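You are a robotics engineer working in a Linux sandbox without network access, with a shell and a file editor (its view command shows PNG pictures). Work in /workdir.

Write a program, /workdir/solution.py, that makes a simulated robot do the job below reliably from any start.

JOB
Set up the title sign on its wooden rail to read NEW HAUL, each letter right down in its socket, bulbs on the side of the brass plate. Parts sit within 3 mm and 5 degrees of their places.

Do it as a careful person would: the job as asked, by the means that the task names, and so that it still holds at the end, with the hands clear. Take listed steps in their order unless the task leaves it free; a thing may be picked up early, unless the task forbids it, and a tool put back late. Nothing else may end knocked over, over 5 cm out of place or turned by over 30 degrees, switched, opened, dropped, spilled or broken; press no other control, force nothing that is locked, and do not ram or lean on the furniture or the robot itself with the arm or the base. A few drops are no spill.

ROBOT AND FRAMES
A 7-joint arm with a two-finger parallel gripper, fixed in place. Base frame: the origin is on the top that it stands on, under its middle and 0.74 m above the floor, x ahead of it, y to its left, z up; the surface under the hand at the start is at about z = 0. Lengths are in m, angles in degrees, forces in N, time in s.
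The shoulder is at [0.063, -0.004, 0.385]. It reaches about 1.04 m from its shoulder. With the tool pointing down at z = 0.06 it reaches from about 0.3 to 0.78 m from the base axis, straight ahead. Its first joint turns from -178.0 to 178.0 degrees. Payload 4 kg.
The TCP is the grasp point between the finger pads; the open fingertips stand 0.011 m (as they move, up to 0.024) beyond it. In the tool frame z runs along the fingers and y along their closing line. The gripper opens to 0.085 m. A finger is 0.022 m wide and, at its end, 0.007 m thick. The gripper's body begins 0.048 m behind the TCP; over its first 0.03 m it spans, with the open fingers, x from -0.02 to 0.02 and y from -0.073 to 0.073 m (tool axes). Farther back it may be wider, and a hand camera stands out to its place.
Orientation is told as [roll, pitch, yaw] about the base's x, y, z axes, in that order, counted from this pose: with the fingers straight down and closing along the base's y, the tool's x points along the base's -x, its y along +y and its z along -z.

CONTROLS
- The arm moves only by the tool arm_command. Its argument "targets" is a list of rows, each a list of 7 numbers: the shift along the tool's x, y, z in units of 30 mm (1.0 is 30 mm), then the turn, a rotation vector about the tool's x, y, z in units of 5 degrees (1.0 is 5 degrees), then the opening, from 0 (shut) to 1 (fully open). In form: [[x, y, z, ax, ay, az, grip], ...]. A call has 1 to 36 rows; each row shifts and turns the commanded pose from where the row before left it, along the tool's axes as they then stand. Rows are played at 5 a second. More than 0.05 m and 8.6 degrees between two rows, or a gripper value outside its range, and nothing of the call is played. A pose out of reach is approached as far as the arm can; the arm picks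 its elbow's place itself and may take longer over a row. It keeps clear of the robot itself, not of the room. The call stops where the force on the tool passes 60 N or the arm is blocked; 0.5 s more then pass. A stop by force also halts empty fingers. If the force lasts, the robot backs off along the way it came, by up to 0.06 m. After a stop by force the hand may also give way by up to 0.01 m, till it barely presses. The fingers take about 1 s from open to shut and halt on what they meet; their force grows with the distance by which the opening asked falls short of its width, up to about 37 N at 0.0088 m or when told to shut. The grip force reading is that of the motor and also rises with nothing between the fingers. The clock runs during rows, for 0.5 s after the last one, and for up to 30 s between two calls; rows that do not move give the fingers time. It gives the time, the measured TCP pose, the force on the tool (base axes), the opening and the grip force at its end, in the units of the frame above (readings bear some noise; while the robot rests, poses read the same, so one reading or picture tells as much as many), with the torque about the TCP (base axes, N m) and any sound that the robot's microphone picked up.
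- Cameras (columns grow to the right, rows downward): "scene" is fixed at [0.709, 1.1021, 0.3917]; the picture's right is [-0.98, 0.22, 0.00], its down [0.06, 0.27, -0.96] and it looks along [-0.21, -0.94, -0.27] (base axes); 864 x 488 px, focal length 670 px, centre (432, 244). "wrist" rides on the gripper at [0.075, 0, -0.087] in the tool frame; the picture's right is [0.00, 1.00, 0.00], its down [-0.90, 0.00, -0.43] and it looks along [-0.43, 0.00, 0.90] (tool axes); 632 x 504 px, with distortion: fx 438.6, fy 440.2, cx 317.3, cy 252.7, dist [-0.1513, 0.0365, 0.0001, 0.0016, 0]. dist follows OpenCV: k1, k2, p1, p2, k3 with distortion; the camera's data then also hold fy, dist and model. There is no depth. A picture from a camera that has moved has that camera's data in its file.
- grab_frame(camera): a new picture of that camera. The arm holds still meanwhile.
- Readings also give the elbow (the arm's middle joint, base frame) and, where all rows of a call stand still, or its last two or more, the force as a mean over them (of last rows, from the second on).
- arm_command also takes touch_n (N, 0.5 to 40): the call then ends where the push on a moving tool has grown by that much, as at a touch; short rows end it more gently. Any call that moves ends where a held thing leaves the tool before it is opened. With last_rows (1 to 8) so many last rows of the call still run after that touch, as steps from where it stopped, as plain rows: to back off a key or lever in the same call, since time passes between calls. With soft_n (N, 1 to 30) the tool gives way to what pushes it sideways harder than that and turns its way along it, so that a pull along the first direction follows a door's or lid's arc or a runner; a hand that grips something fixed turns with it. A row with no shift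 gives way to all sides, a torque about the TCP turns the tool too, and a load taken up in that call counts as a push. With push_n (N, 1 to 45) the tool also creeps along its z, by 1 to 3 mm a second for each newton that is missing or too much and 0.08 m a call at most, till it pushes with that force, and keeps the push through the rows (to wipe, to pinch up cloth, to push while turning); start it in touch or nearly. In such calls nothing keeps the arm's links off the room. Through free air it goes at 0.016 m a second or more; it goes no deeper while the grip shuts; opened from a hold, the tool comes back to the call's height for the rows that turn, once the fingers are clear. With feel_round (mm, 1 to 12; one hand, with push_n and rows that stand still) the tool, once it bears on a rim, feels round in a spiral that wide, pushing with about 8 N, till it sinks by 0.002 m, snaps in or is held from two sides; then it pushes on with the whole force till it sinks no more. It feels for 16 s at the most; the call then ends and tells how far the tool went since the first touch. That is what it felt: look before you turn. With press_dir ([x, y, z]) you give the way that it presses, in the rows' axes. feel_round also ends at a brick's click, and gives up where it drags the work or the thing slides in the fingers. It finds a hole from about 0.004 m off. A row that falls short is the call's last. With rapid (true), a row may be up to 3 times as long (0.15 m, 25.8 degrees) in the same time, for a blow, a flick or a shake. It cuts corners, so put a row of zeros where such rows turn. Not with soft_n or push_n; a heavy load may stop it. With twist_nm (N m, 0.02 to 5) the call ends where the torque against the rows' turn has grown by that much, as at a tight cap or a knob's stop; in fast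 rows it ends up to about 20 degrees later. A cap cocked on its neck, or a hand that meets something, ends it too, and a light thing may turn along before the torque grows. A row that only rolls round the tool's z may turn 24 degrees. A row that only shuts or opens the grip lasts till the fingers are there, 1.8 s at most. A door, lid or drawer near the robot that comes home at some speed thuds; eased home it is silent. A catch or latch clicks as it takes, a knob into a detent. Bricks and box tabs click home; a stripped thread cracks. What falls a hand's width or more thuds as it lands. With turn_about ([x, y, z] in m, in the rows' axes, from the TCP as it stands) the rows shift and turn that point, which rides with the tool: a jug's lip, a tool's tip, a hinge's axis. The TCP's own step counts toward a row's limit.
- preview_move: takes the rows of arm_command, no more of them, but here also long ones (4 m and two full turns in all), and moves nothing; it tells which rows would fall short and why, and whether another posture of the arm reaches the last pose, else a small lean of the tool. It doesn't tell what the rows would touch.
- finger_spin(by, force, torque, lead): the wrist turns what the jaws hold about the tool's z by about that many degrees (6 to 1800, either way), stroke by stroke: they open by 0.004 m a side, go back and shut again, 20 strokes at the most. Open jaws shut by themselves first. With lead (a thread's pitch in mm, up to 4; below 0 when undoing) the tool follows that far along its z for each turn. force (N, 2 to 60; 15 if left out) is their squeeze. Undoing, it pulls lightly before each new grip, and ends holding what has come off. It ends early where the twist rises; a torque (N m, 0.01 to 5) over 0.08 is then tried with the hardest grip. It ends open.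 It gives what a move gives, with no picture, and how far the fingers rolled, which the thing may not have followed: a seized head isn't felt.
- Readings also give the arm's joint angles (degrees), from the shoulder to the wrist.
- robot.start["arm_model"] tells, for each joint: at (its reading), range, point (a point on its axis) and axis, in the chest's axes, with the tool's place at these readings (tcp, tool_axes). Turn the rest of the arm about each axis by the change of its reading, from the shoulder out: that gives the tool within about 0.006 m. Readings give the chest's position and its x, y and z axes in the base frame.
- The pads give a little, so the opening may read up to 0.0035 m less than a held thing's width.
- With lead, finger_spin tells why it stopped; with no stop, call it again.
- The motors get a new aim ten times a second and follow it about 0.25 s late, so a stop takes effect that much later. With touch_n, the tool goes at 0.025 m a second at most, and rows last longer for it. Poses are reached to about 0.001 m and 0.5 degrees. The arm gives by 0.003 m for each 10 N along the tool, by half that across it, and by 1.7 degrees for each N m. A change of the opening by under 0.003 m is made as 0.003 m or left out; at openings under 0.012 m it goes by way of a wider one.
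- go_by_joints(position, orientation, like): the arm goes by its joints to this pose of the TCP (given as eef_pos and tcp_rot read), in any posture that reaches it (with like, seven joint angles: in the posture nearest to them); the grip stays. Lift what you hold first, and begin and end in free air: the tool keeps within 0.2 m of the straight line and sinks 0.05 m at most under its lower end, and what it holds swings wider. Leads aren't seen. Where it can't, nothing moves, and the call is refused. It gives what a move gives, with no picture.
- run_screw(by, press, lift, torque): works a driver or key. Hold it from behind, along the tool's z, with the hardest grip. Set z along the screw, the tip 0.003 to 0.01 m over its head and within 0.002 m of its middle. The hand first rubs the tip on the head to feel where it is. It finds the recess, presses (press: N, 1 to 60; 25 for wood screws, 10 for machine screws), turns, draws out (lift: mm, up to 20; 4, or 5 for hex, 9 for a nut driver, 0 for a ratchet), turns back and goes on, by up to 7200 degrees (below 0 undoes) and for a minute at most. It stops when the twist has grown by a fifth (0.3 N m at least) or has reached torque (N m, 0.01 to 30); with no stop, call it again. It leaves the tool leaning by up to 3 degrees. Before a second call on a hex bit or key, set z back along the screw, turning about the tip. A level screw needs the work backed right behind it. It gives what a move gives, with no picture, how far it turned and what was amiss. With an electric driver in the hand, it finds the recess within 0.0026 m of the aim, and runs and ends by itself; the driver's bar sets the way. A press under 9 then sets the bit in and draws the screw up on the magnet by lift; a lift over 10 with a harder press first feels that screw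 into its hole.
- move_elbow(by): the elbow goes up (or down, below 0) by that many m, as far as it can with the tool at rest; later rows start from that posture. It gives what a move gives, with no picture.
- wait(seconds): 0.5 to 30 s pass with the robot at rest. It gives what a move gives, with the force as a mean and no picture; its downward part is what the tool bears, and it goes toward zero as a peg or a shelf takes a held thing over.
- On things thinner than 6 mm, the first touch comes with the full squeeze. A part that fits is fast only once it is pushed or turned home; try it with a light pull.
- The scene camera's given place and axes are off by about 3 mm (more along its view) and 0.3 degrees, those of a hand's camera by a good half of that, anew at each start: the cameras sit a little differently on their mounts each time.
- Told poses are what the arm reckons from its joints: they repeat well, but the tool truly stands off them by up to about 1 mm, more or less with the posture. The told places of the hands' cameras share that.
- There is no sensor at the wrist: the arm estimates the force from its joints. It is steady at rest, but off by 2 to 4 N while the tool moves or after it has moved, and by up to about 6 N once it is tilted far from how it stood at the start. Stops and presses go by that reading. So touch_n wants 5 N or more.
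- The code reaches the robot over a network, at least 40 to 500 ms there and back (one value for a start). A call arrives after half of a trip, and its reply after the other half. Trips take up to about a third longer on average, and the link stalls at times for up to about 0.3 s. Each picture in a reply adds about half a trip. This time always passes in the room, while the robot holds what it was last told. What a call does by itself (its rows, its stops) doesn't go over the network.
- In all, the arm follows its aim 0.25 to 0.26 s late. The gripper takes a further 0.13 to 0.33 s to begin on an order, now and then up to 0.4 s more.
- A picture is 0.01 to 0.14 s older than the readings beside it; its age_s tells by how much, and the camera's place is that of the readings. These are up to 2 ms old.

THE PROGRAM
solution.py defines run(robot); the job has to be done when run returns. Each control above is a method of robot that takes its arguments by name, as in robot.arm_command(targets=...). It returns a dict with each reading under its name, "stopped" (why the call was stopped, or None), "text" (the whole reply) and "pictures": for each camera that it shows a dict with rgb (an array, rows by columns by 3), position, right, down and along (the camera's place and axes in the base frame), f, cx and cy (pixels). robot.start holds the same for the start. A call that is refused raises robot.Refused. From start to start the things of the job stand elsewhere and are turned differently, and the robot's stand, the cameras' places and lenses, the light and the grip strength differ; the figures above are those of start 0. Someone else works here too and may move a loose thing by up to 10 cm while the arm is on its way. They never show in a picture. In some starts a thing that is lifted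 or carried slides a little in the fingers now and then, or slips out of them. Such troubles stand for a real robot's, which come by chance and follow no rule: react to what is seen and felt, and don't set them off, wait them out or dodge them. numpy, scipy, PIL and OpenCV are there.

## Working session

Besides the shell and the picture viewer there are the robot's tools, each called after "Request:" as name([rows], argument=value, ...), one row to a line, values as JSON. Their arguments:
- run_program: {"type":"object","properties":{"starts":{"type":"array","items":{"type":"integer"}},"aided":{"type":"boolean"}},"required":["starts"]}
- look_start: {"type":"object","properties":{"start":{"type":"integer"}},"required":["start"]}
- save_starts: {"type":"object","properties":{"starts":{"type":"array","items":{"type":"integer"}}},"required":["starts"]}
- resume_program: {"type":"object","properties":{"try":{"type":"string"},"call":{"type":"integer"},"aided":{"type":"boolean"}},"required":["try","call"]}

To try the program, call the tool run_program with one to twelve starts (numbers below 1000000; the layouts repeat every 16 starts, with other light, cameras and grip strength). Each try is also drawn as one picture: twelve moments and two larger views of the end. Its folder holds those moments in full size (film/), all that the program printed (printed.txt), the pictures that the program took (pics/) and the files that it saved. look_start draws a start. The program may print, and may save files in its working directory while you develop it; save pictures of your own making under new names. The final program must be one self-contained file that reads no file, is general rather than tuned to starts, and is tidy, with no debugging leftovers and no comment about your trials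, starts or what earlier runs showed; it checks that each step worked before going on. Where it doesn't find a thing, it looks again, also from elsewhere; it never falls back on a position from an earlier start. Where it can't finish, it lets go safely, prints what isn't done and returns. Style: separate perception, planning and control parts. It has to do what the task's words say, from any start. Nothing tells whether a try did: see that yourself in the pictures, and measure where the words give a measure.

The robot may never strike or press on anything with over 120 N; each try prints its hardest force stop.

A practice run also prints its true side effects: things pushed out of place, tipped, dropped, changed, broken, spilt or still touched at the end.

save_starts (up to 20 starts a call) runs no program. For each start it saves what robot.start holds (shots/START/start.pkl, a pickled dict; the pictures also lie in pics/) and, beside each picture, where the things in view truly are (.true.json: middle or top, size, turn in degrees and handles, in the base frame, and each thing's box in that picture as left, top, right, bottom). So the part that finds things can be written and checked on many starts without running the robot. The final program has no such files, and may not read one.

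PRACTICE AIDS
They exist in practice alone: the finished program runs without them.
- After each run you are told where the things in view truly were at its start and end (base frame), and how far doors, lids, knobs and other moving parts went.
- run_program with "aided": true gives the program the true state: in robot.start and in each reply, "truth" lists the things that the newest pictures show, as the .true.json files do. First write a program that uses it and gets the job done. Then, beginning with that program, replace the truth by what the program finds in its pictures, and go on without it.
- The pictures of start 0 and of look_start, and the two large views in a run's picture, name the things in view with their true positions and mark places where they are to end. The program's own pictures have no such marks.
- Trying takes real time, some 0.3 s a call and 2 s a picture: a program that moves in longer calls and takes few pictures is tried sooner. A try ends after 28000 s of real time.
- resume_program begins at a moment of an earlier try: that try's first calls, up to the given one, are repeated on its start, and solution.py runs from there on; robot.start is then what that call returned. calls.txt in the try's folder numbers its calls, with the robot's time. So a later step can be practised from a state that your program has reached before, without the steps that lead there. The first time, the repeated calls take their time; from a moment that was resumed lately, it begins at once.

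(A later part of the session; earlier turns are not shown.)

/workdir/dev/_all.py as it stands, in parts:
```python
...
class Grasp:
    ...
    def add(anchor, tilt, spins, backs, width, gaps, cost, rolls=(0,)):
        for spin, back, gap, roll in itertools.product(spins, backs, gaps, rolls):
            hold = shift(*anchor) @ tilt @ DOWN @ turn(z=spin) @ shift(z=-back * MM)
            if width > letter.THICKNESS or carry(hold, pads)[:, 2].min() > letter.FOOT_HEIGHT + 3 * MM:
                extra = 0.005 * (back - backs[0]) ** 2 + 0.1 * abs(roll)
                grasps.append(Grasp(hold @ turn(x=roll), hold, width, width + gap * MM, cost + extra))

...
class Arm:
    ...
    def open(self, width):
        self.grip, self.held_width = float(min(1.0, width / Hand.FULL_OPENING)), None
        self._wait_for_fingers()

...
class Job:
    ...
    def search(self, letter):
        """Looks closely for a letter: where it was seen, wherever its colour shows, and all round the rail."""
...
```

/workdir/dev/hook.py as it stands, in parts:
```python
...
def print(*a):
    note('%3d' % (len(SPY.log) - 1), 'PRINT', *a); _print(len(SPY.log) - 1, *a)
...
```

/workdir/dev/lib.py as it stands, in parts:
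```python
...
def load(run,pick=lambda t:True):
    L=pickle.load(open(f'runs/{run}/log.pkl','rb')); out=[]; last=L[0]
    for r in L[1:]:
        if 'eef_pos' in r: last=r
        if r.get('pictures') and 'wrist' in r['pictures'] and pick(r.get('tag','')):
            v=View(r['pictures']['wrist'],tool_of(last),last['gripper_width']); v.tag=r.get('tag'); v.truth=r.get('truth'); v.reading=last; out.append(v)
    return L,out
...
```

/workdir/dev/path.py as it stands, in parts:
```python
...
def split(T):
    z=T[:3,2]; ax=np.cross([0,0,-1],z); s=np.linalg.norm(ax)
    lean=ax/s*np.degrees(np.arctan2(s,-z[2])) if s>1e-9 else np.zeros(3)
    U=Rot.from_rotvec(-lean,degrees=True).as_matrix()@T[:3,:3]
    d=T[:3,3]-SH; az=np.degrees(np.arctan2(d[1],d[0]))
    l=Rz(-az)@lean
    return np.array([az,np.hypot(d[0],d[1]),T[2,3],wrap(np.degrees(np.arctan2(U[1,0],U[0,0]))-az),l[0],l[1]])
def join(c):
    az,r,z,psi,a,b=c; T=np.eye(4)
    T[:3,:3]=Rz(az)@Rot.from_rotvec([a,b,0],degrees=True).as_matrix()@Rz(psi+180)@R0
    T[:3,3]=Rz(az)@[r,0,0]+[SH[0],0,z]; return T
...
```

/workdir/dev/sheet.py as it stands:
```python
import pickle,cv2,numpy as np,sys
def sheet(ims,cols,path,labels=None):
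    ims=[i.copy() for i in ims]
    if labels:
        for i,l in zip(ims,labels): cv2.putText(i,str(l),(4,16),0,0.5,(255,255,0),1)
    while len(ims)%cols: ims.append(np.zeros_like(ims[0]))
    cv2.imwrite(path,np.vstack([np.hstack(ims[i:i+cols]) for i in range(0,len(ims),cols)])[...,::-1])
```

```bash
cd /workdir; ls runs/023_start95; head -30 runs/023_start95/calls.txt | cut -c1-500; cat runs/023_start95/printed.txt | head -40; cat dev/hook.py; cat dev/calls.py
```

```text
calls.txt
film
film.png
log.pkl
notes.txt
pics
printed.txt
solution.py
1 2.2 s arm_command
2 4.4 s arm_command
3 6.5 s arm_command
4 9.1 s arm_command
5 11.8 s arm_command
6 14.0 s arm_command
7 16.0 s arm_command
8 18.5 s arm_command
9 20.8 s arm_command
10 23.0 s arm_command
11 25.5 s arm_command
12 28.0 s arm_command
13 30.5 s arm_command
14 32.7 s arm_command
15 35.1 s arm_command
16 37.1 s arm_command
17 39.1 s arm_command
18 41.3 s arm_command
19 43.8 s arm_command
20 45.9 s arm_command
21 48.0 s arm_command
22 52.4 s arm_command
23 53.7 s wait
24 54.0 s grab_frame
25 59.2 s arm_command
26 60.5 s wait
27 60.8 s grab_frame
28 66.0 s arm_command
29 67.3 s wait
30 67.6 s grab_frame
1 N: stopped in row 1: the arm was blocked (arm near the robot's body); the commanded pose is now the measured one
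2 N: stopped in row 1: the arm was blocked (arm near the robot's body); the commanded pose is now the measured one
3 N: stopped in row 1: the arm was blocked (arm near the robot's body); the commanded pose is now the measured one
4 N: stopped in row 1: the arm was blocked (arm near the robot's body); the commanded pose is now the measured one
5 N: stopped in row 1: the arm was blocked (arm near the robot's body); the commanded pose is now the measured one
6 N: stopped in row 1: the arm was blocked (arm near the robot's body); the commanded pose is now the measured one
7 N: stopped in row 1: the arm was blocked (arm near the robot's body); the commanded pose is now the measured one
8 N: stopped in row 1: the arm was blocked (arm near the robot's body); the commanded pose is now the measured one
9 N: stopped in row 1: the arm was blocked (arm near the robot's body); the commanded pose is now the measured one
10 N: stopped in row 1: the arm was blocked (arm near the robot's body); the commanded pose is now the measured one
11 N: stopped in row 1: the arm was blocked (arm near the robot's body); the commanded pose is now the measured one
12 N: stopped in row 1: the arm was blocked (arm near the robot's body); the commanded pose is now the measured one
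13 E: stopped in row 1: the arm was blocked (arm near the robot's body); the commanded pose is now the measured one
14 E: stopped in row 1: the arm was blocked (arm near the robot's body); the commanded pose is now the measured one
15 E: stopped in row 1: the arm was blocked (arm near the robot's body); the commanded pose is now the measured one
16 E: stopped in row 1: the arm was blocked (arm near the robot's body); the commanded pose is now the measured one
17 E: stopped in row 1: the arm was blocked (arm near the robot's body); the commanded pose is now the measured one
18 E: stopped in row 1: the arm was blocked (arm near the robot's body); the commanded pose is now the measured one
19 E: stopped in row 1: the arm was blocked (arm near the robot's body); the commanded pose is now the measured one
20 E: stopped in row 1: the arm was blocked (arm near the robot's body); the commanded pose is now the measured one
21 E: stopped in row 1: the arm was blocked (arm near the robot's body); the commanded pose is now the measured one
283 The sign reads NEW HAUL.
calls 284 clock 624.2 cpu 122


# ---- development hook: logs every call ----
import pickle, time, traceback, sys
class Spy:
    def __init__(self, robot):
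        self.r = robot; self.start = robot.start; self.Refused = robot.Refused; self.log = [robot.start]
    def __getattr__(self, name):
        f = getattr(self.r, name)
        def call(**k):
            r = f(**k)
            fr = sys._getframe(1); names = []
            while fr:
                if fr.f_code.co_name in ('pick', 'park', 'insert', 'survey', 'search', 'inspect', 'aim', 'let_go', 'go', 'move', 'rise', 'open', 'shut'): names.append(fr.f_code.co_name)
                fr = fr.f_back
            r['tag'] = '/'.join(names[::-1]); r['call'] = name; r['args'] = k
            self.log.append(r); return r
        return call
NOTES = []
def note(*a): NOTES.append(' '.join(str(x) for x in a))
def _wrap(name, show):
    f = globals()[name]
    def g(*a, **k):
        r = f(*a, **k)
        note('%3d' % (len(SPY.log) - 1), name, show(r, *a)); return r
    globals()[name] = g
_U = np.array([1e3, 1e3, 1e3, 1, 1, 1])
def _f(v): return '[' + ' '.join('%.1f' % x for x in v) + ']'
def _s(s): return 'None' if s is None else 'ov %.2f sup %.2f shown %.1f bulbs %.0f lead %.0f at %s' % (s.overlap, s.support, s.shown, s.bulbs, s.lead, _f(offset(np.eye(4), s.pose) * _U))
for _n in ('find_standing', 'find_fallen', 'find_at_socket'): _wrap(_n, lambda r, l, *a: l.name + ' ' + _s(r))
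_wrap('track_letter', lambda r, l, p, *a: l.name + ' ' + _s(r) + ' moved ' + _f(offset(p, r.pose) * _U))
_wrap('find_held', lambda r, l, v, p, *a: l.name + ' ov %.2f sup %.2f' % (r.overlap, r.support) + ' moved ' + _f(offset(p, r.pose) * _U))
_wrap('refit_rail', lambda r, p, *a: 'sup %.2f moved ' % r[1] + _f(offset(p, r[0]) * _U))
_wrap('plan_transfer', lambda t, b, l, *a: l.name + (' NONE' if t.grasp is None else ' seat %s cost %.1f hold %s roll %.0f open %.0f' % (t.seating, t.cost, _f(offset(DOWN, t.grasp.hold) * _U), apart(t.grasp.hold, t.grasp.approach)[1], t.grasp.opening * 1e3)))
_print = print
def print(*a):
    note('%3d' % (len(SPY.log) - 1), 'PRINT', *a); _print(len(SPY.log) - 1, *a)
_run = run
def run(robot):
    global SPY
    SPY = Spy(robot)
    try:
        _run(SPY)
    except Exception:
        _print(traceback.format_exc())
    _print('calls', len(SPY.log), 'clock', [r['clock'] for r in SPY.log if 'clock' in r][-1], 'cpu %.0f' % time.process_time())
    open('notes.txt', 'w').write('\n'.join(NOTES) + '\n')
    pickle.dump(SPY.log, open('log.pkl', 'wb'))
_wrap('is_down', lambda r, s, p: ('yes ' if r else 'NO ') + _f(offset(s, p) * _U))
_wrap('best_transfer', lambda t, b, l, goals, *a: l.name + ' goals %d cost %.2f' % (len(goals), t.cost))
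_wrap('plan_put', lambda r, b, l, *a: l.name + (' None' if r is None else ' seat' if r[1] else ' stand' if is_upright(r[0]) else ' lay'))
from lib import *
L=pickle.load(open(f'runs/{sys.argv[1]}/log.pkl','rb')); a,b=int(sys.argv[2]),int(sys.argv[3])
for i,r in enumerate(L):
    if a<=i<=b and i:
        if 'eef_pos' in r:
            if r['call']!='wait': print(i,r['tag'],len(r['args'].get('targets',[])),r['clock'],(np.array(r['eef_pos'])*1e3).round(1).tolist(),r['tcp_rot'],r['wrist_force'],r['gripper_width'],'j7',r['joint angles'][-1],(r['stopped'] or '')[:70])
        else: print(i,r['tag'],'PICTURE')
```

```bash
cd /workdir; cat > dev/t27.py <<'E'
from lib import *
L=pickle.load(open(f'runs/{sys.argv[1]}/log.pkl','rb'))
for i in map(int,sys.argv[2:]):
    r=L[i]; print(i, r.get('text')); 
    if i: print(np.round(r['args'].get('targets',[]),2)[:5])
    else: print({k:v for k,v in r.items() if k not in('pictures','text')})
E
python dev/t27.py 023_start95 0 1 21 22; ls -d runs/*start15 runs/*start31 runs/*start47 runs/*start63 runs/*start79 runs/*start95
```

```text
0 clock: 0.0
eef_pos: [-0.0625, 0.4553, 0.2742]
tcp_rot: [0.0, 0.0, 0.0]
wrist_force: [0.0, 0.0, 0.0]
moment: [0.0, 0.0, 0.0]
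gripper_width: 0.0853
grip_force: 0.1
joint angles: [95.7, 30.3, -13.9, 92.6, 8.3, 58.1, 67.8]
elbow: [0.044, 0.21, 0.7492]
chest position: [0.0, -0.0001, 0.3849]
chest axes: [[1.0, 0.0004, 0.0], [-0.0004, 1.0, 0.0], [0.0, 0.0, 1.0]]
{'stopped': None, 'clock': 0.0, 'eef_pos': [-0.0625, 0.4553, 0.2742], 'tcp_rot': [0.0, 0.0, 0.0], 'wrist_force': [0.0, 0.0, 0.0], 'moment': [0.0, 0.0, 0.0], 'gripper_width': 0.0853, 'grip_force': 0.1, 'joint angles': [95.7, 30.3, -13.9, 92.6, 8.3, 58.1, 67.8], 'elbow': [0.044, 0.21, 0.7492], 'chest position': [0.0, -0.0001, 0.3849], 'chest axes': [[1.0, 0.0004, 0.0], [-0.0004, 1.0, 0.0], [0.0, 0.0, 1.0]], 'arm_model': {'at': [95.73, 30.28, -13.92, 92.62, 8.25, 58.13, 67.82], 'range': [[-175.0, 175.0], [-126.0, 126.0], [-175.0, 175.0], [2.0, 145.0], [-175.0, 175.0], [-117.0, 117.0], [-175.0, 175.0]], 'point': [[0.06, 0.0, -0.1283], [0.0653, 0.0005, 0.0], [0.0611, 0.1067, 0.1817], [0.0445, 0.2103, 0.3642], [-0.0283, 0.3723, 0.2548], [-0.0624, 0.4555, 0.1988], [-0.0624, 0.4554, 0.0314]], 'axis': [[0.0, 0.0, 1.0], [-0.995, -0.0998, 0.0], [0.0503, -0.5017, -0.8636], [-0.9451, -0.3036, 0.1213], [0.3203, -0.7862, 0.5285], [-0.9259, -0.3777, -0.0006], [-0.0007, 0.0003, 1.0]], 'slides': [False, False, False, False, False, False, False], 'tcp': [-0.0623, 0.4553, -0.1107], 'tool_axes': [[-1.0, -0.0002, -0.0007], [-0.0002, 1.0, -0.0003], [0.0007, -0.0003, -1.0]]}}
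1 clock: 2.2
eef_pos: [-0.0623, 0.4553, 0.2742]
tcp_rot: [0.0, 0.0, 0.0]
wrist_force: [-0.1, -0.1, -0.1]
moment: [0.03, -0.02, 0.01]
gripper_width: 0.0853
grip_force: 0.0
joint angles: [95.7, 30.3, -13.9, 92.6, 8.3, 58.1, 67.8]
elbow: [0.044, 0.21, 0.7492]
joints allow a turn about the tool's z of: [0.0, -150.0]
chest position: [0.0, -0.0001, 0.3849]
chest axes: [[1.0, 0.0, 0.0], [0.0, 1.0, 0.0], [0.0, 0.0, 1.0]]
stops so far: 1
stopped in row 1: the arm was blocked (arm near the robot's body); the commanded pose is now the measured one
[[-0.37  0.03 -1.28  0.02  0.03 -0.08  1.  ]
 [-0.37  0.02 -1.28  0.02  0.03 -0.08  1.  ]
 [-0.73  0.04 -0.01  0.03  0.06 -0.16  1.  ]
 [-0.73  0.03 -0.01  0.03  0.06 -0.16  1.  ]
 [-0.73  0.02 -0.01  0.02  0.06 -0.16  1.  ]]
21 clock: 48.0
eef_pos: [-0.0623, 0.4553, 0.2741]
tcp_rot: [0.0, 0.0, 0.0]
wrist_force: [0.2, 0.7, -0.6]
moment: [-0.07, -0.04, 0.02]
gripper_width: 0.0853
grip_force: 0.1
joint angles: [95.7, 30.3, -13.9, 92.6, 8.3, 58.1, 67.8]
elbow: [0.0451, 0.2099, 0.7492]
joints allow a turn about the tool's z of: [0.0, -150.0]
chest position: [0.0, -0.0001, 0.3849]
chest axes: [[1.0, 0.0, 0.0], [0.0, 1.0, 0.0], [0.0, 0.0, 1.0]]
stops so far: 21
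stopped in row 1: the arm was blocked (arm near the robot's body); the commanded pose is now the measured one
[[-0.37  0.03 -1.28  0.02  0.03 -0.08  1.  ]
 [-0.37  0.02 -1.28  0.02  0.03 -0.08  1.  ]
 [-0.73  0.04 -0.01  0.03  0.06 -0.16  1.  ]
 [-0.73  0.03 -0.01  0.03  0.06 -0.16  1.  ]
 [-0.72  0.02 -0.01  0.02  0.06 -0.16  1.  ]]
22 clock: 52.4
eef_pos: [0.1829, 0.4727, 0.4076]
tcp_rot: [-0.1, 3.7, 9.1]
wrist_force: [-1.8, 0.4, -0.2]
moment: [-0.11, -0.23, 0.1]
gripper_width: 0.0853
grip_force: 0.0
joint angles: [62.1, 27.7, -18.9, 71.6, 5.3, 83.4, 109.4]
elbow: [0.1559, 0.168, 0.7579]
joints allow a turn about the tool's z of: [330.0, -110.0]
chest position: [0.0, -0.0001, 0.3849]
chest axes: [[1.0, 0.0, 0.0], [0.0, 1.0, 0.0], [0.0, 0.0, 1.0]]
stops so far: 21
[[-0.37  0.03 -1.28  0.02  0.03 -0.08  1.  ]
 [-0.37  0.02 -1.28  0.02  0.03 -0.08  1.  ]
 [-0.73  0.04 -0.01  0.03  0.06 -0.16  1.  ]
 [-0.73  0.03 -0.01  0.03  0.06 -0.16  1.  ]
 [-0.72  0.02 -0.01  0.02  0.06 -0.16  1.  ]]
runs/009_start15
runs/013_start31
runs/019_start47
runs/021_start63
runs/022_start63
runs/023_start63
runs/023_start79
runs/023_start95
```

```bash
cd /workdir; cat > dev/t28.py <<'E'
from lib import *
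import glob,re
rows=[]
for f in sorted(glob.glob('runs/*/log.pkl')):
    try: L=pickle.load(open(f,'rb'))
    except Exception as e: continue
    for i,r in enumerate(L):
        t=r.get('text','')
        m=re.search(r"joints allow a turn about the tool's z of: \[([-\d.]+), ([-\d.]+)\]",t)
        if m: rows.append((f.split('/')[1],i,float(m[1]),float(m[2]),r['joint angles'],r['eef_pos'],r['tcp_rot'],r['stopped'], r['gripper_width']))
pickle.dump(rows,open('/tmp/allow.pkl','wb'))
print(len(rows))
E
time python dev/t28.py; python - <<'E'
import pickle, numpy as np
rows=pickle.load(open('/tmp/allow.pkl','rb'))
seen=set()
for r in rows:
    if r[7] and 'body' in r[7]:
        k=(r[0],tuple(np.round(r[4])))
        if k not in seen: seen.add(k); print(r)
a=np.array([[r[2],r[3],r[4][6]] for r in rows])
print('total span hist',np.histogram(a[:,0]-a[:,1],bins=np.arange(0,760,40)))
E
```

```text
18489
('021_start63', 1, 0.0, -160.0, [93.0, 28.7, -24.1, 86.3, 12.2, 67.6, 60.9], [-0.0923, 0.4504, 0.3271], [-0.1, 0.0, 0.1], "stopped in row 1: the arm was blocked (arm near the robot's body); the commanded pose is now the measured one", 0.0853)
('023_start95', 1, 0.0, -150.0, [95.7, 30.3, -13.9, 92.6, 8.3, 58.1, 67.8], [-0.0623, 0.4553, 0.2742], [0.0, 0.0, 0.0], "stopped in row 1: the arm was blocked (arm near the robot's body); the commanded pose is now the measured one", 0.0853)
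total span hist (array([   0,    1,    1,   25,    9,    7,    8,   21,   91, 3745, 7245,
       6198, 1049,   81,    8,    0,    0,    0]), array([  0,  40,  80, 120, 160, 200, 240, 280, 320, 360, 400, 440, 480,
       520, 560, 600, 640, 680, 720]))
real	0m9.536s
user	0m3.265s
sys	0m4.079s
```

```bash
cd /workdir; python - <<'E'
import pickle, numpy as np
rows=pickle.load(open('/tmp/allow.pkl','rb'))
seen=set()
for r in rows:
    if r[2]-r[3]<300:
        k=(r[0],tuple(np.round(np.array(r[4])/5)))
        if k not in seen: seen.add(k); print(r[0],r[1],r[2],r[3],r[4],r[5],r[6],r[8],'BLOCK' if r[7] else '')
E
python - <<'E'
import pickle,glob,numpy as np
for f in sorted(glob.glob('/workdir/runs/*/log.pkl')):
    s=int(f.split('start')[1].split('/')[0])
    if s%16==15:
        L=pickle.load(open(f,'rb')); print(f, L[0]['eef_pos'], L[0]['joint angles'], L[1]['stopped'])
E
```

```text
009_start15 2 180.0 -80.0 [75.0, 28.0, -8.8, 72.5, 13.6, 76.7, 109.3] [0.1951, 0.509, 0.3971] [-0.2, -9.7, 14.8] 0.0853 
013_start14 1 110.0 -70.0 [64.8, 18.2, -5.3, 93.3, 1.8, 68.4, 109.5] [0.2127, 0.3953, 0.3604] [0.2, -0.1, 0.0] 0.0852 
013_start31 11 80.0 -200.0 [82.9, 32.5, -6.7, 121.6, 18.8, 35.0, 28.1] [0.1096, 0.3212, 0.1541] [-0.1, -10.2, -46.9] 0.0853 
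013_start31 12 80.0 -200.0 [82.9, 32.6, -6.7, 121.3, 18.6, 35.2, 28.0] [0.1093, 0.323, 0.1543] [-0.1, -10.2, -47.1] 0.0853 
013_start31 25 50.0 -200.0 [81.8, 29.0, -7.6, 119.8, 16.5, 39.8, 29.4] [0.1107, 0.3254, 0.1809] [0.1, -9.9, -48.5] 0.0181 
013_start31 319 90.0 -150.0 [89.1, 36.4, -4.9, 102.2, 32.1, 55.0, 48.4] [0.1626, 0.419, 0.2077] [0.0, -24.5, -16.6] 0.0296 
013_start31 322 60.0 -150.0 [88.1, 32.3, -6.4, 99.7, 30.3, 61.0, 51.7] [0.1621, 0.4194, 0.2499] [0.0, -24.4, -16.6] 0.0296 
014_start16 105 80.0 -140.0 [66.8, 22.2, -3.7, 125.9, 21.0, 31.2, 85.3] [0.2221, 0.3001, 0.2025] [0.2, -9.6, -6.6] 0.068 
014_start17 726 160.0 -130.0 [68.0, 26.2, -5.7, 111.7, 18.4, 40.9, 93.0] [0.2317, 0.376, 0.2251] [-0.1, -9.8, -0.1] 0.0301 
014_start19 112 90.0 -180.0 [64.0, 16.4, -20.4, 138.3, 31.2, 30.6, 59.7] [0.1492, 0.2358, 0.2042] [-0.1, -9.7, -9.1] 0.0683 
015_start17 922 180.0 -40.0 [18.1, -8.6, -36.4, 124.4, -14.1, 71.0, 139.5] [0.1068, 0.188, 0.3517] [0.1, 11.3, 7.7] 0.0301 
016_start28 1 100.0 -70.0 [66.2, 17.9, -5.1, 93.7, 1.7, 68.3, 108.4] [0.2031, 0.3963, 0.3604] [0.1, -0.1, 0.0] 0.0852 
017_start28 1 100.0 -70.0 [66.2, 18.0, -5.1, 93.7, 1.7, 68.3, 108.4] [0.2031, 0.3963, 0.3601] [0.1, 0.0, 0.0] 0.0852 
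018_start40 1 230.0 -60.0 [51.3, 15.1, -11.5, 98.0, 3.2, 67.2, 116.2] [0.2544, 0.3446, 0.3607] [0.1, 0.0, -0.1] 0.0851 
018_start42 200 150.0 -140.0 [56.9, 24.4, -15.5, 123.1, 28.1, 34.4, 78.8] [0.2309, 0.3111, 0.2033] [0.2, -9.4, -6.7] 0.0676 
018_start42 433 120.0 -140.0 [62.4, 20.9, -1.8, 127.9, 20.3, 30.3, 85.3] [0.2477, 0.2706, 0.204] [0.3, -9.7, -13.1] 0.0604 
019_start46 1 230.0 -50.0 [46.9, 15.2, -6.8, 99.5, 1.9, 65.4, 125.7] [0.3003, 0.3122, 0.3509] [0.0, 0.0, -0.1] 0.0853 
019_start47 1 0.0 -150.0 [89.9, 27.0, -24.9, 84.5, 11.7, 71.0, 63.9] [-0.071, 0.4537, 0.3513] [0.2, 0.0, 0.1] 0.0851 
019_start47 277 40.0 -150.0 [93.1, 32.3, 1.4, 99.0, 26.1, 59.5, 56.2] [0.1641, 0.4243, 0.2505] [-0.1, -24.4, -16.4] 0.0294 
020_start55 1 20.0 -80.0 [73.7, 17.5, -4.1, 96.1, 1.3, 66.3, 101.7] [0.153, 0.4038, 0.3509] [0.1, 0.0, -0.1] 0.0852 
021_start63 1 0.0 -160.0 [93.0, 28.7, -24.1, 86.3, 12.2, 67.6, 60.9] [-0.0923, 0.4504, 0.3271] [-0.1, 0.0, 0.1] 0.0853 BLOCK
021_start63 4 0.0 -160.0 [91.5, 27.7, -26.5, 83.7, 12.6, 71.5, 60.7] [-0.0919, 0.4501, 0.3511] [0.0, 0.1, 0.1] 0.0853 
021_start63 21 40.0 -10.0 [75.2, 18.3, -39.4, 132.1, 35.4, 38.5, 64.3] [0.0242, 0.2816, 0.2248] [0.0, -9.7, 26.3] 0.0853 
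021_start63 87 0.0 -120.0 [99.2, 34.0, -17.9, 102.1, 27.0, 45.5, 87.8] [-0.0657, 0.45, 0.2119] [0.0, -9.4, 40.9] 0.0357 
021_start63 112 90.0 -50.0 [122.8, 43.5, 51.1, 114.0, -47.7, 46.8, -103.7] [0.0654, 0.4077, 0.1573] [0.3, 0.1, 120.0] 0.0301 
021_start63 646 50.0 -150.0 [96.1, 36.3, 5.7, 101.9, 25.4, 52.5, 55.0] [0.1643, 0.4224, 0.2078] [0.0, -24.5, -16.3] 0.0301 
021_start63 649 20.0 -150.0 [96.5, 32.1, 6.4, 99.7, 23.6, 58.2, 58.6] [0.1643, 0.4223, 0.2501] [-0.1, -24.4, -16.2] 0.0301 
023_start63 138 120.0 -110.0 [81.0, 40.2, -32.7, 97.8, 39.5, 51.4, 78.9] [0.0076, 0.4876, 0.2038] [0.0, -9.7, 32.1] 0.0301 
023_start63 204 160.0 -130.0 [74.0, 42.9, -55.9, 111.4, 56.6, 56.2, 57.7] [-0.0393, 0.4062, 0.1995] [0.1, -9.8, 38.0] 0.0601 
023_start63 421 80.0 -150.0 [90.9, 36.0, -2.0, 102.6, 30.7, 53.5, 50.2] [0.1638, 0.4208, 0.2074] [0.4, -24.3, -16.2] 0.0295 
023_start63 424 50.0 -150.0 [89.8, 32.0, -3.4, 99.8, 28.9, 59.9, 53.3] [0.1638, 0.4216, 0.2504] [0.3, -24.3, -16.6] 0.0295 
023_start79 10 60.0 -200.0 [88.3, 33.4, -1.9, 118.8, 13.0, 36.3, 30.9] [0.0962, 0.3362, 0.1537] [-0.2, -10.2, -48.0] 0.0853 
023_start79 229 140.0 -150.0 [76.8, 34.7, -24.0, 99.0, 39.4, 66.1, 43.5] [0.1603, 0.422, 0.2498] [0.1, -24.4, -16.4] 0.0297 
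023_start95 1 0.0 -150.0 [95.7, 30.3, -13.9, 92.6, 8.3, 58.1, 67.8] [-0.0623, 0.4553, 0.2742] [0.0, 0.0, 0.0] 0.0853 BLOCK
023_start95 280 140.0 -150.0 [81.5, 37.6, -16.7, 101.7, 39.2, 58.7, 42.4] [0.161, 0.4218, 0.2085] [0.2, -24.4, -16.1] 0.0299 
023_start95 283 110.0 -150.0 [80.3, 33.7, -18.4, 99.2, 36.6, 64.1, 46.3] [0.1607, 0.4224, 0.2499] [0.1, -24.3, -16.1] 0.0299 
/workdir/runs/009_start15/log.pkl [0.2241, 0.3597, 0.3084] [61.2, 18.1, -5.3, 104.1, 2.0, 57.9, 112.7] None
/workdir/runs/013_start31/log.pkl [0.3311, 0.35, 0.2899] [46.9, 25.1, -7.4, 97.1, 3.8, 57.9, 124.3] None
/workdir/runs/019_start47/log.pkl [-0.0711, 0.454, 0.2511] [99.3, 31.8, -10.0, 94.4, 6.5, 54.4, 68.4] None
/workdir/runs/021_start63/log.pkl [-0.0925, 0.4504, 0.3271] [93.0, 28.7, -24.1, 86.3, 12.2, 67.6, 60.9] stopped in row 1: the arm was blocked (arm near the robot's body); the commanded pose is now the measured one
/workdir/runs/023_start63/log.pkl [-0.0925, 0.4504, 0.3271] [93.0, 28.7, -24.1, 86.3, 12.2, 67.6, 60.9] None
/workdir/runs/023_start79/log.pkl [0.1487, 0.4354, 0.3393] [73.5, 22.1, -6.8, 91.8, 2.8, 66.2, 99.1] None
/workdir/runs/023_start95/log.pkl [-0.0625, 0.4553, 0.2742] [95.7, 30.3, -13.9, 92.6, 8.3, 58.1, 67.8] stopped in row 1: the arm was blocked (arm near the robot's body); the commanded pose is now the measured one
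```

```bash
cd /workdir; cp solution.py /tmp/solution_hook.py; cat > solution.py <<'E'
import numpy as np
def run(robot):
    def last(t): return ' | '.join(l for l in t.split('\n') if not l.startswith(('chest','moment','grip','wrist_force','clock')))
    print(last(robot.start['text']))
    for name,row in dict(up=[0,0,-1.3,0,0,0],down=[0,0,1,0,0,0],xp=[1,0,0,0,0,0],xm=[-1,0,0,0,0,0],yp=[0,1,0,0,0,0],ym=[0,-1,0,0,0,0],
                         zp=[0,0,0,0,0,1],zm=[0,0,0,0,0,-1],mine=[-.37,.03,-1.28,0,0,-.08],still=[0]*6,xm15=[-1.5,0,0,0,0,0],diag=[-1,0,-1,0,0,0]).items():
        r=robot.preview_move(targets=[row+[1]])
        print(name, r['text'][-260:].replace('\n',' | '))
    for by in (0.02,-0.02,-0.04,0.06):
        try:
            r=robot.move_elbow(by=by); print('elbow',by,last(r['text']))
        except robot.Refused as e: print('refused',e)
        r=robot.preview_move(targets=[[0,0,-1.3,0,0,0,1]]); print('  up', r['text'][-200:].replace('\n',' | '))
E
```

```text
(no output)
```

Request:
resume_program(try="023_start95", call=1)

```text
start 95: the program ran to its end; ended at 14 s after 20 calls; force stops 0; side effects: none; picture: runs/024_start95/film.png
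truly, at the start (base frame, m): sign rail middle [0.3, 0.493, 0.015], turned -91.0 degrees; red sign letter middle [0.109, 0.324, 0.036], turned 132.0 degrees; orange sign letter middle [0.229, 0.661, 0.036], turned -85.0 degrees; yellow sign letter middle [0.393, 0.529, 0.036], turned 11.0 degrees; green sign letter middle [0.387, 0.37, 0.036], turned 150.0 degrees; teal sign letter middle [0.394, 0.691, 0.036], turned -20.0 degrees; blue sign letter middle [0.136, 0.603, 0.036], turned -81.0 degrees; purple sign letter middle [0.13, 0.486, 0.036], turned 113.0 degrees; pink sign letter middle [0.18, 0.405, 0.036], turned -75.0 degrees; shock mount middle [0.22, 0.22, 0.022], turned -90.0 degrees
truly, at the end (base frame, m): sign rail middle [0.3, 0.493, 0.015], turned -91.0 degrees; red sign letter middle [0.109, 0.324, 0.036], turned 132.0 degrees; orange sign letter middle [0.229, 0.661, 0.036], turned -85.0 degrees; yellow sign letter middle [0.393, 0.529, 0.036], turned 11.0 degrees; green sign letter middle [0.387, 0.37, 0.036], turned 150.0 degrees; teal sign letter middle [0.394, 0.691, 0.036], turned -20.0 degrees; blue sign letter middle [0.136, 0.603, 0.036], turned -81.0 degrees; purple sign letter middle [0.13, 0.486, 0.036], turned 113.0 degrees; pink sign letter middle [0.18, 0.405, 0.036], turned -75.0 degrees; shock mount middle [0.22, 0.22, 0.022], turned -90.0 degrees
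eef_pos: [-0.0623, 0.4553, 0.2742] | tcp_rot: [0.0, 0.0, 0.0] | joint angles: [95.7, 30.3, -13.9, 92.6, 8.3, 58.1, 67.8] | elbow: [0.044, 0.21, 0.7492] | joints allow a turn about the tool's z of: [0.0, -150.0] | stops so far: 1 | stopped in row 1: the arm was blocked (arm near the robot's body); the commanded pose is now the measured one
up every row is in reach
down every row is in reach
xp every row is in reach
xm every row is in reach
yp every row is in reach
ym every row is in reach
zp every row is in reach
zm every row is in reach
mine every row is in reach
still every row is in reach
xm15 every row is in reach
diag every row is in reach
elbow 0.02 eef_pos: [-0.0624, 0.4553, 0.2742] | tcp_rot: [0.0, 0.0, 0.0] | joint angles: [95.7, 30.3, -13.9, 92.6, 8.3, 58.1, 67.8] | elbow: [0.044, 0.21, 0.7492] | stops so far: 1
  up every row is in reach
elbow -0.02 eef_pos: [-0.0626, 0.4554, 0.2743] | tcp_rot: [0.0, 0.0, 0.0] | joint angles: [81.1, 34.8, -37.8, 92.0, 23.6, 61.3, 54.5] | elbow: [0.1031, 0.2331, 0.7321] | stops so far: 1
  up every row is in reach
elbow -0.04 eef_pos: [-0.0623, 0.4554, 0.2741] | tcp_rot: [0.0, 0.0, 0.0] | joint angles: [70.0, 44.2, -61.6, 91.6, 41.0, 69.4, 40.1] | elbow: [0.1668, 0.269, 0.69] | stops so far: 1
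  up every row is in reach
elbow 0.06 eef_pos: [-0.0624, 0.4553, 0.2743] | tcp_rot: [0.0, 0.0, 0.0] | joint angles: [90.8, 31.3, -21.6, 92.4, 13.0, 58.8, 63.7] | elbow: [0.0631, 0.217, 0.7462] | stops so far: 1
  up every row is in reach
```

```bash
cd /workdir; cat > solution.py <<'E'
import numpy as np
def run(robot):
    J=robot.start['joint angles']; P=robot.start['eef_pos']
    def show(n,r): print(n, r['eef_pos'], r['joint angles'], r['elbow'], (r['stopped'] or '')[:40])
    mine=[[-.37,.03,-1.28,0.02,0.03,-.08,1]]*2
    def back():
        try:
            r=robot.go_by_joints(position=P,orientation=[0,0,0],like=J); show('   back',r)
        except robot.Refused as e: print('refused',e)
    for name,rows in dict(mine=mine,slow=[[-.05,0,-.15,0,0,0,1]]*6,mine2=mine,xm=[[-1,0,0,0,0,0,1]]*2,zm=[[0,0,0,0,0,-1,1]]*2,up=[[0,0,-1,0,0,0,1]]*2,
                          down=[[0,0,1,0,0,0,1]],xp=[[1,0,0,0,0,0,1]],yp=[[0,1,0,0,0,0,1]],ym=[[0,-1,0,0,0,0,1]],zp=[[0,0,0,0,0,1,1]]*2).items():
        r=robot.arm_command(targets=rows); show(name,r)
        if not r['stopped']: back()
    show('elbow',robot.move_elbow(by=-0.01))
    show('mine',robot.arm_command(targets=mine))
E
```

```text
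(no output)
```

Request:
resume_program(try="023_start95", call=1)

```text
start 95: the program ran to its end; ended at 32 s after 23 calls; force stops 0; side effects: none; picture: runs/025_start95/film.png
truly, at the start (base frame, m): sign rail middle [0.3, 0.493, 0.015], turned -91.0 degrees; red sign letter middle [0.109, 0.324, 0.036], turned 132.0 degrees; orange sign letter middle [0.229, 0.661, 0.036], turned -85.0 degrees; yellow sign letter middle [0.393, 0.529, 0.036], turned 11.0 degrees; green sign letter middle [0.387, 0.37, 0.036], turned 150.0 degrees; teal sign letter middle [0.394, 0.691, 0.036], turned -20.0 degrees; blue sign letter middle [0.136, 0.603, 0.036], turned -81.0 degrees; purple sign letter middle [0.13, 0.486, 0.036], turned 113.0 degrees; pink sign letter middle [0.18, 0.405, 0.036], turned -75.0 degrees; shock mount middle [0.22, 0.22, 0.022], turned -90.0 degrees
truly, at the end (base frame, m): sign rail middle [0.3, 0.493, 0.015], turned -91.0 degrees; red sign letter middle [0.109, 0.324, 0.036], turned 132.0 degrees; orange sign letter middle [0.229, 0.661, 0.036], turned -85.0 degrees; yellow sign letter middle [0.393, 0.529, 0.036], turned 11.0 degrees; green sign letter middle [0.387, 0.37, 0.036], turned 150.0 degrees; teal sign letter middle [0.394, 0.691, 0.036], turned -20.0 degrees; blue sign letter middle [0.136, 0.603, 0.036], turned -81.0 degrees; purple sign letter middle [0.13, 0.486, 0.036], turned 113.0 degrees; pink sign letter middle [0.18, 0.405, 0.036], turned -75.0 degrees
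mine [-0.0401, 0.4577, 0.3507] [89.3, 25.9, -19.3, 85.1, 8.5, 70.6, 71.2] [0.068, 0.1821, 0.7641] 
   back [-0.0476, 0.4582, 0.331] [90.2, 27.3, -19.4, 86.9, 9.1, 67.6, 69.7] [0.065, 0.1911, 0.76] the arm was blocked (arm near the robot'
slow [-0.0382, 0.4582, 0.3593] [88.7, 25.6, -19.9, 84.1, 8.5, 72.0, 71.4] [0.07, 0.1791, 0.7651] 
   back [-0.0622, 0.4557, 0.2739] [95.4, 30.3, -14.2, 92.7, 8.3, 58.0, 67.8] [0.0462, 0.2101, 0.749] 
mine2 [-0.0623, 0.4557, 0.2743] [95.4, 30.2, -14.2, 92.7, 8.3, 58.0, 67.8] [0.0462, 0.2101, 0.749] stopped in row 1: the arm was blocked (a
xm [-0.0024, 0.4545, 0.274] [87.5, 28.9, -14.7, 95.3, 8.1, 56.8, 75.0] [0.074, 0.2011, 0.7538] 
   back [-0.0619, 0.4551, 0.2744] [94.6, 30.4, -15.5, 92.7, 9.2, 58.2, 67.0] [0.0479, 0.2111, 0.7491] 
zm [-0.0629, 0.4549, 0.2744] [93.9, 30.4, -16.7, 92.7, 9.8, 58.1, 76.5] [0.0511, 0.212, 0.749] 
   back [-0.0621, 0.4552, 0.2745] [95.3, 30.2, -14.4, 92.8, 8.4, 58.0, 67.7] [0.046, 0.2101, 0.7489] 
up [-0.0623, 0.4552, 0.3344] [90.9, 27.2, -21.3, 86.7, 10.2, 67.9, 66.1] [0.0628, 0.1899, 0.7599] 
   back [-0.0627, 0.4553, 0.274] [95.4, 30.3, -14.3, 92.6, 8.3, 58.1, 67.8] [0.0459, 0.211, 0.749] 
down [-0.0628, 0.4552, 0.2442] [95.5, 32.6, -14.2, 95.1, 9.3, 53.4, 66.9] [0.0441, 0.2249, 0.7402] 
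   back [-0.0624, 0.4547, 0.2746] [94.9, 30.2, -15.0, 92.8, 8.7, 58.0, 67.4] [0.048, 0.21, 0.7491] 
xp [-0.0922, 0.455, 0.2745] [98.4, 31.3, -15.4, 91.0, 9.2, 58.9, 63.6] [0.0339, 0.2161, 0.7451] 
   back [-0.0623, 0.4551, 0.2739] [94.4, 30.4, -15.7, 92.8, 9.1, 58.0, 67.1] [0.0491, 0.2112, 0.7489] 
yp [-0.0623, 0.4851, 0.2738] [95.3, 33.7, -13.9, 86.6, 8.6, 60.8, 68.9] [0.0439, 0.2319, 0.736] 
   back [-0.0617, 0.4551, 0.2738] [95.1, 30.2, -14.6, 92.9, 8.6, 57.8, 67.6] [0.047, 0.2101, 0.749] 
ym [-0.0621, 0.4253, 0.2745] [91.3, 27.6, -20.9, 98.5, 11.5, 55.8, 63.5] [0.0611, 0.1929, 0.7589] 
   back [-0.0627, 0.4548, 0.2741] [95.6, 30.3, -14.1, 92.7, 8.2, 58.1, 67.9] [0.045, 0.21, 0.749] 
zp [-0.0622, 0.4549, 0.2744] [94.5, 30.4, -15.6, 92.7, 9.1, 58.2, 57.0] [0.049, 0.211, 0.7491] 
   back [-0.0616, 0.4555, 0.2742] [95.1, 30.3, -14.6, 92.7, 8.6, 58.1, 67.6] [0.047, 0.211, 0.749] 
elbow [-0.0623, 0.4554, 0.2745] [89.4, 31.6, -23.7, 92.4, 14.2, 59.0, 62.6] [0.068, 0.219, 0.744] 
mine [-0.04, 0.4575, 0.3511] [85.3, 26.7, -25.9, 85.0, 11.8, 71.0, 68.1] [0.0809, 0.1861, 0.7619]
```

```bash
cd /workdir; cp /tmp/solution_hook.py solution.py; python - <<'E'
import pickle,re,collections
rows=pickle.load(open('/tmp/allow.pkl','rb'))
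c=collections.Counter(re.sub(r'[\d.]+','#',r[7]) for r in rows if r[7])
for k,v in c.items(): print(v,k)
E
cat runs/023_start64/printed.txt; python dev/calls.py 023_start64 118 146 | cut -c1-200; grep -n -A6 -B12 "fell short" runs/023_start64/notes.txt | cut -c1-200
```

```text
87 stopped in row #: the held thing left the tool; the commanded pose is now the measured one
501 stopped in row #: the force on the tool changed by as much as was asked; the commanded pose now lies on the row's line, as far along as the tool got
2 stopped in row #: the arm was blocked (hand on something outside); the commanded pose is now the measured one
2 stopped in row #: the force on the tool passed its limit at # N (the readings are from after the stop); the commanded pose is now the measured one
2 stopped in row #: the arm was blocked; the commanded pose is now the measured one
24 stopped in row #: the arm was blocked (arm near the robot's body); the commanded pose is now the measured one
136 H: it slipped out of the fingers
137 H: the arm fell short of a pose
170 H: it slipped out of the fingers
370 L: it slipped out of the fingers
430 L: it slipped out of the fingers
491 The sign reads NEW HAUL.
calls 492 clock 1118.8 cpu 208
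118 park 14 243.4 [421.6, 294.8, 71.2] [-0.3, 30.3, 0.1] [0.4, -0.4, 1.7] 0.018 j7 118.9 stopped in row 14: the force on the tool changed by as much as was ask
119 park/let_go/open 3 245.1 [421.7, 294.8, 71.2] [-0.3, 30.2, 0.0] [0.7, -0.3, 1.4] 0.03 j7 118.9 
120 park/let_go/rise 8 247.4 [420.8, 294.3, 131.3] [-0.3, 30.2, 0.0] [0.3, -0.4, -1.0] 0.03 j7 117.8 
121 pick/go 0 250.3 [420.9, 294.2, 131.3] [-0.3, 30.2, 0.1] [0.5, -0.9, 0.5] 0.03 j7 149.6 
122 pick/go 6 252.2 [401.6, 294.8, 155.2] [0.2, 5.0, -0.1] [-0.9, -0.4, -1.4] 0.03 j7 139.0 
123 pick/open 3 254.0 [401.4, 295.2, 155.1] [0.1, 5.0, -0.1] [-1.0, -0.4, -1.6] 0.04 j7 139.0 
125 pick PICTURE
126 pick 7 258.8 [398.9, 295.3, 104.4] [-0.1, 4.6, -0.1] [-0.3, -0.5, 1.1] 0.04 j7 137.6 
128 pick PICTURE
129 pick 1 261.9 [399.1, 294.2, 98.9] [0.1, 5.1, 0.4] [-0.1, 0.2, 1.8] 0.04 j7 138.3 
130 pick 6 264.5 [395.8, 294.8, 55.2] [0.1, 5.1, 0.4] [0.5, -0.4, 1.7] 0.04 j7 140.0 
131 pick/shut 3 266.4 [395.4, 295.0, 55.2] [-0.3, 4.9, 0.4] [-0.7, -0.4, 0.9] 0.018 j7 139.5 
132 pick/rise 6 268.3 [396.2, 295.8, 95.9] [-0.8, 4.9, 0.3] [0.3, -2.1, -1.6] 0.018 j7 138.5 
134 pick PICTURE
135 insert/go 32 278.9 [491.8, 432.9, 155.4] [3.0, -1.2, -132.1] [-0.7, 1.2, 0.9] 0.0 j7 18.6 
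136 insert/go/open 3 280.8 [491.9, 432.8, 155.6] [2.9, -1.2, -132.1] [-0.9, 1.4, 0.8] 0.03 j7 18.6 
137 survey/go 32 288.0 [470.4, 289.1, 423.6] [5.1, 0.7, 174.8] [-0.8, 0.3, 0.3] 0.03 j7 -22.4 
138 survey/go 14 291.6 [647.9, 218.4, 408.1] [-0.3, 3.9, 83.8] [-1.7, 0.4, 1.5] 0.03 j7 -103.7 
140 survey PICTURE
141 survey/go 21 298.4 [634.4, 315.7, 407.3] [0.0, 3.7, -151.3] [0.0, -0.3, 0.6] 0.03 j7 10.6 
143 survey PICTURE
144 survey/go 21 305.2 [559.8, 379.0, 408.2] [-0.1, 3.4, -26.2] [0.2, -0.9, 0.6] 0.03 j7 124.6 
146 survey PICTURE
57-100 track_letter H ov 1.00 sup 0.84 shown 0.7 bulbs 0 lead 0 at [558.3 36.4 0.2 -0.2 -0.2 -41.3] moved [-0.4 0.7 0.2 -0.1 -0.3 0.4]
58-103 track_letter H ov 1.00 sup 0.83 shown 0.8 bulbs 0 lead 0 at [558.3 36.9 -0.4 -0.1 -0.5 -41.4] moved [-0.4 0.4 -0.4 0.0 -0.5 -0.1]
59-109 find_held H ov 1.00 sup 0.97 moved [-26.5 0.1 -13.9 -0.0 38.0 0.3]
60-109 plan_put H stand
61-116 find_held H ov 1.00 sup 0.76 moved [6.6 -0.4 -4.8 0.0 -3.1 -0.0]
62-120 best_transfer H goals 1 cost 0.05
63-120 plan_transfer H seat True cost 0.0 hold [-6.0 0.0 -55.0 -0.0 5.0 0.0] roll 0 open 40
64-125 track_letter H ov 1.00 sup 0.90 shown 0.6 bulbs 0 lead 0 at [389.0 294.6 -0.6 -0.1 -0.1 -179.9] moved [-2.0 -0.2 -0.6 0.0 -0.1 0.1]
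65-128 track_letter H ov 1.00 sup 0.90 shown 0.7 bulbs 0 lead 0 at [389.2 294.8 -0.5 -0.4 -0.1 -179.6] moved [-0.2 -0.2 -0.5 0.1 -0.2 0.3]
66-134 find_held H ov 0.81 sup 0.84 moved [0.1 -0.2 0.1 0.1 0.1 0.0]
67-134 plan_put H seat
68-136 PRINT H: it slipped out of the fingers
69:137 PRINT H: the arm fell short of a pose
70-146 find_standing H None
71-146 find_standing A ov 0.99 sup 0.98 shown 2.0 bulbs 0 lead 13 at [777.9 272.7 -0.4 -0.1 -0.1 34.3]
72-146 find_standing U ov 0.97 sup 0.95 shown 1.6 bulbs 4 lead 5 at [541.9 423.4 0.0 0.0 -0.0 -28.2]
73-146 find_standing L ov 0.99 sup 0.94 shown 1.6 bulbs 11 lead 28 at [503.1 371.7 0.0 0.0 -0.0 75.4]
74-146 refit_rail sup 0.85 moved [-2.1 -2.2 1.0 -0.0 0.0 0.5]
75-146 refit_rail sup 0.92 moved [2.1 2.2 1.0 0.0 -0.0 0.5]
```

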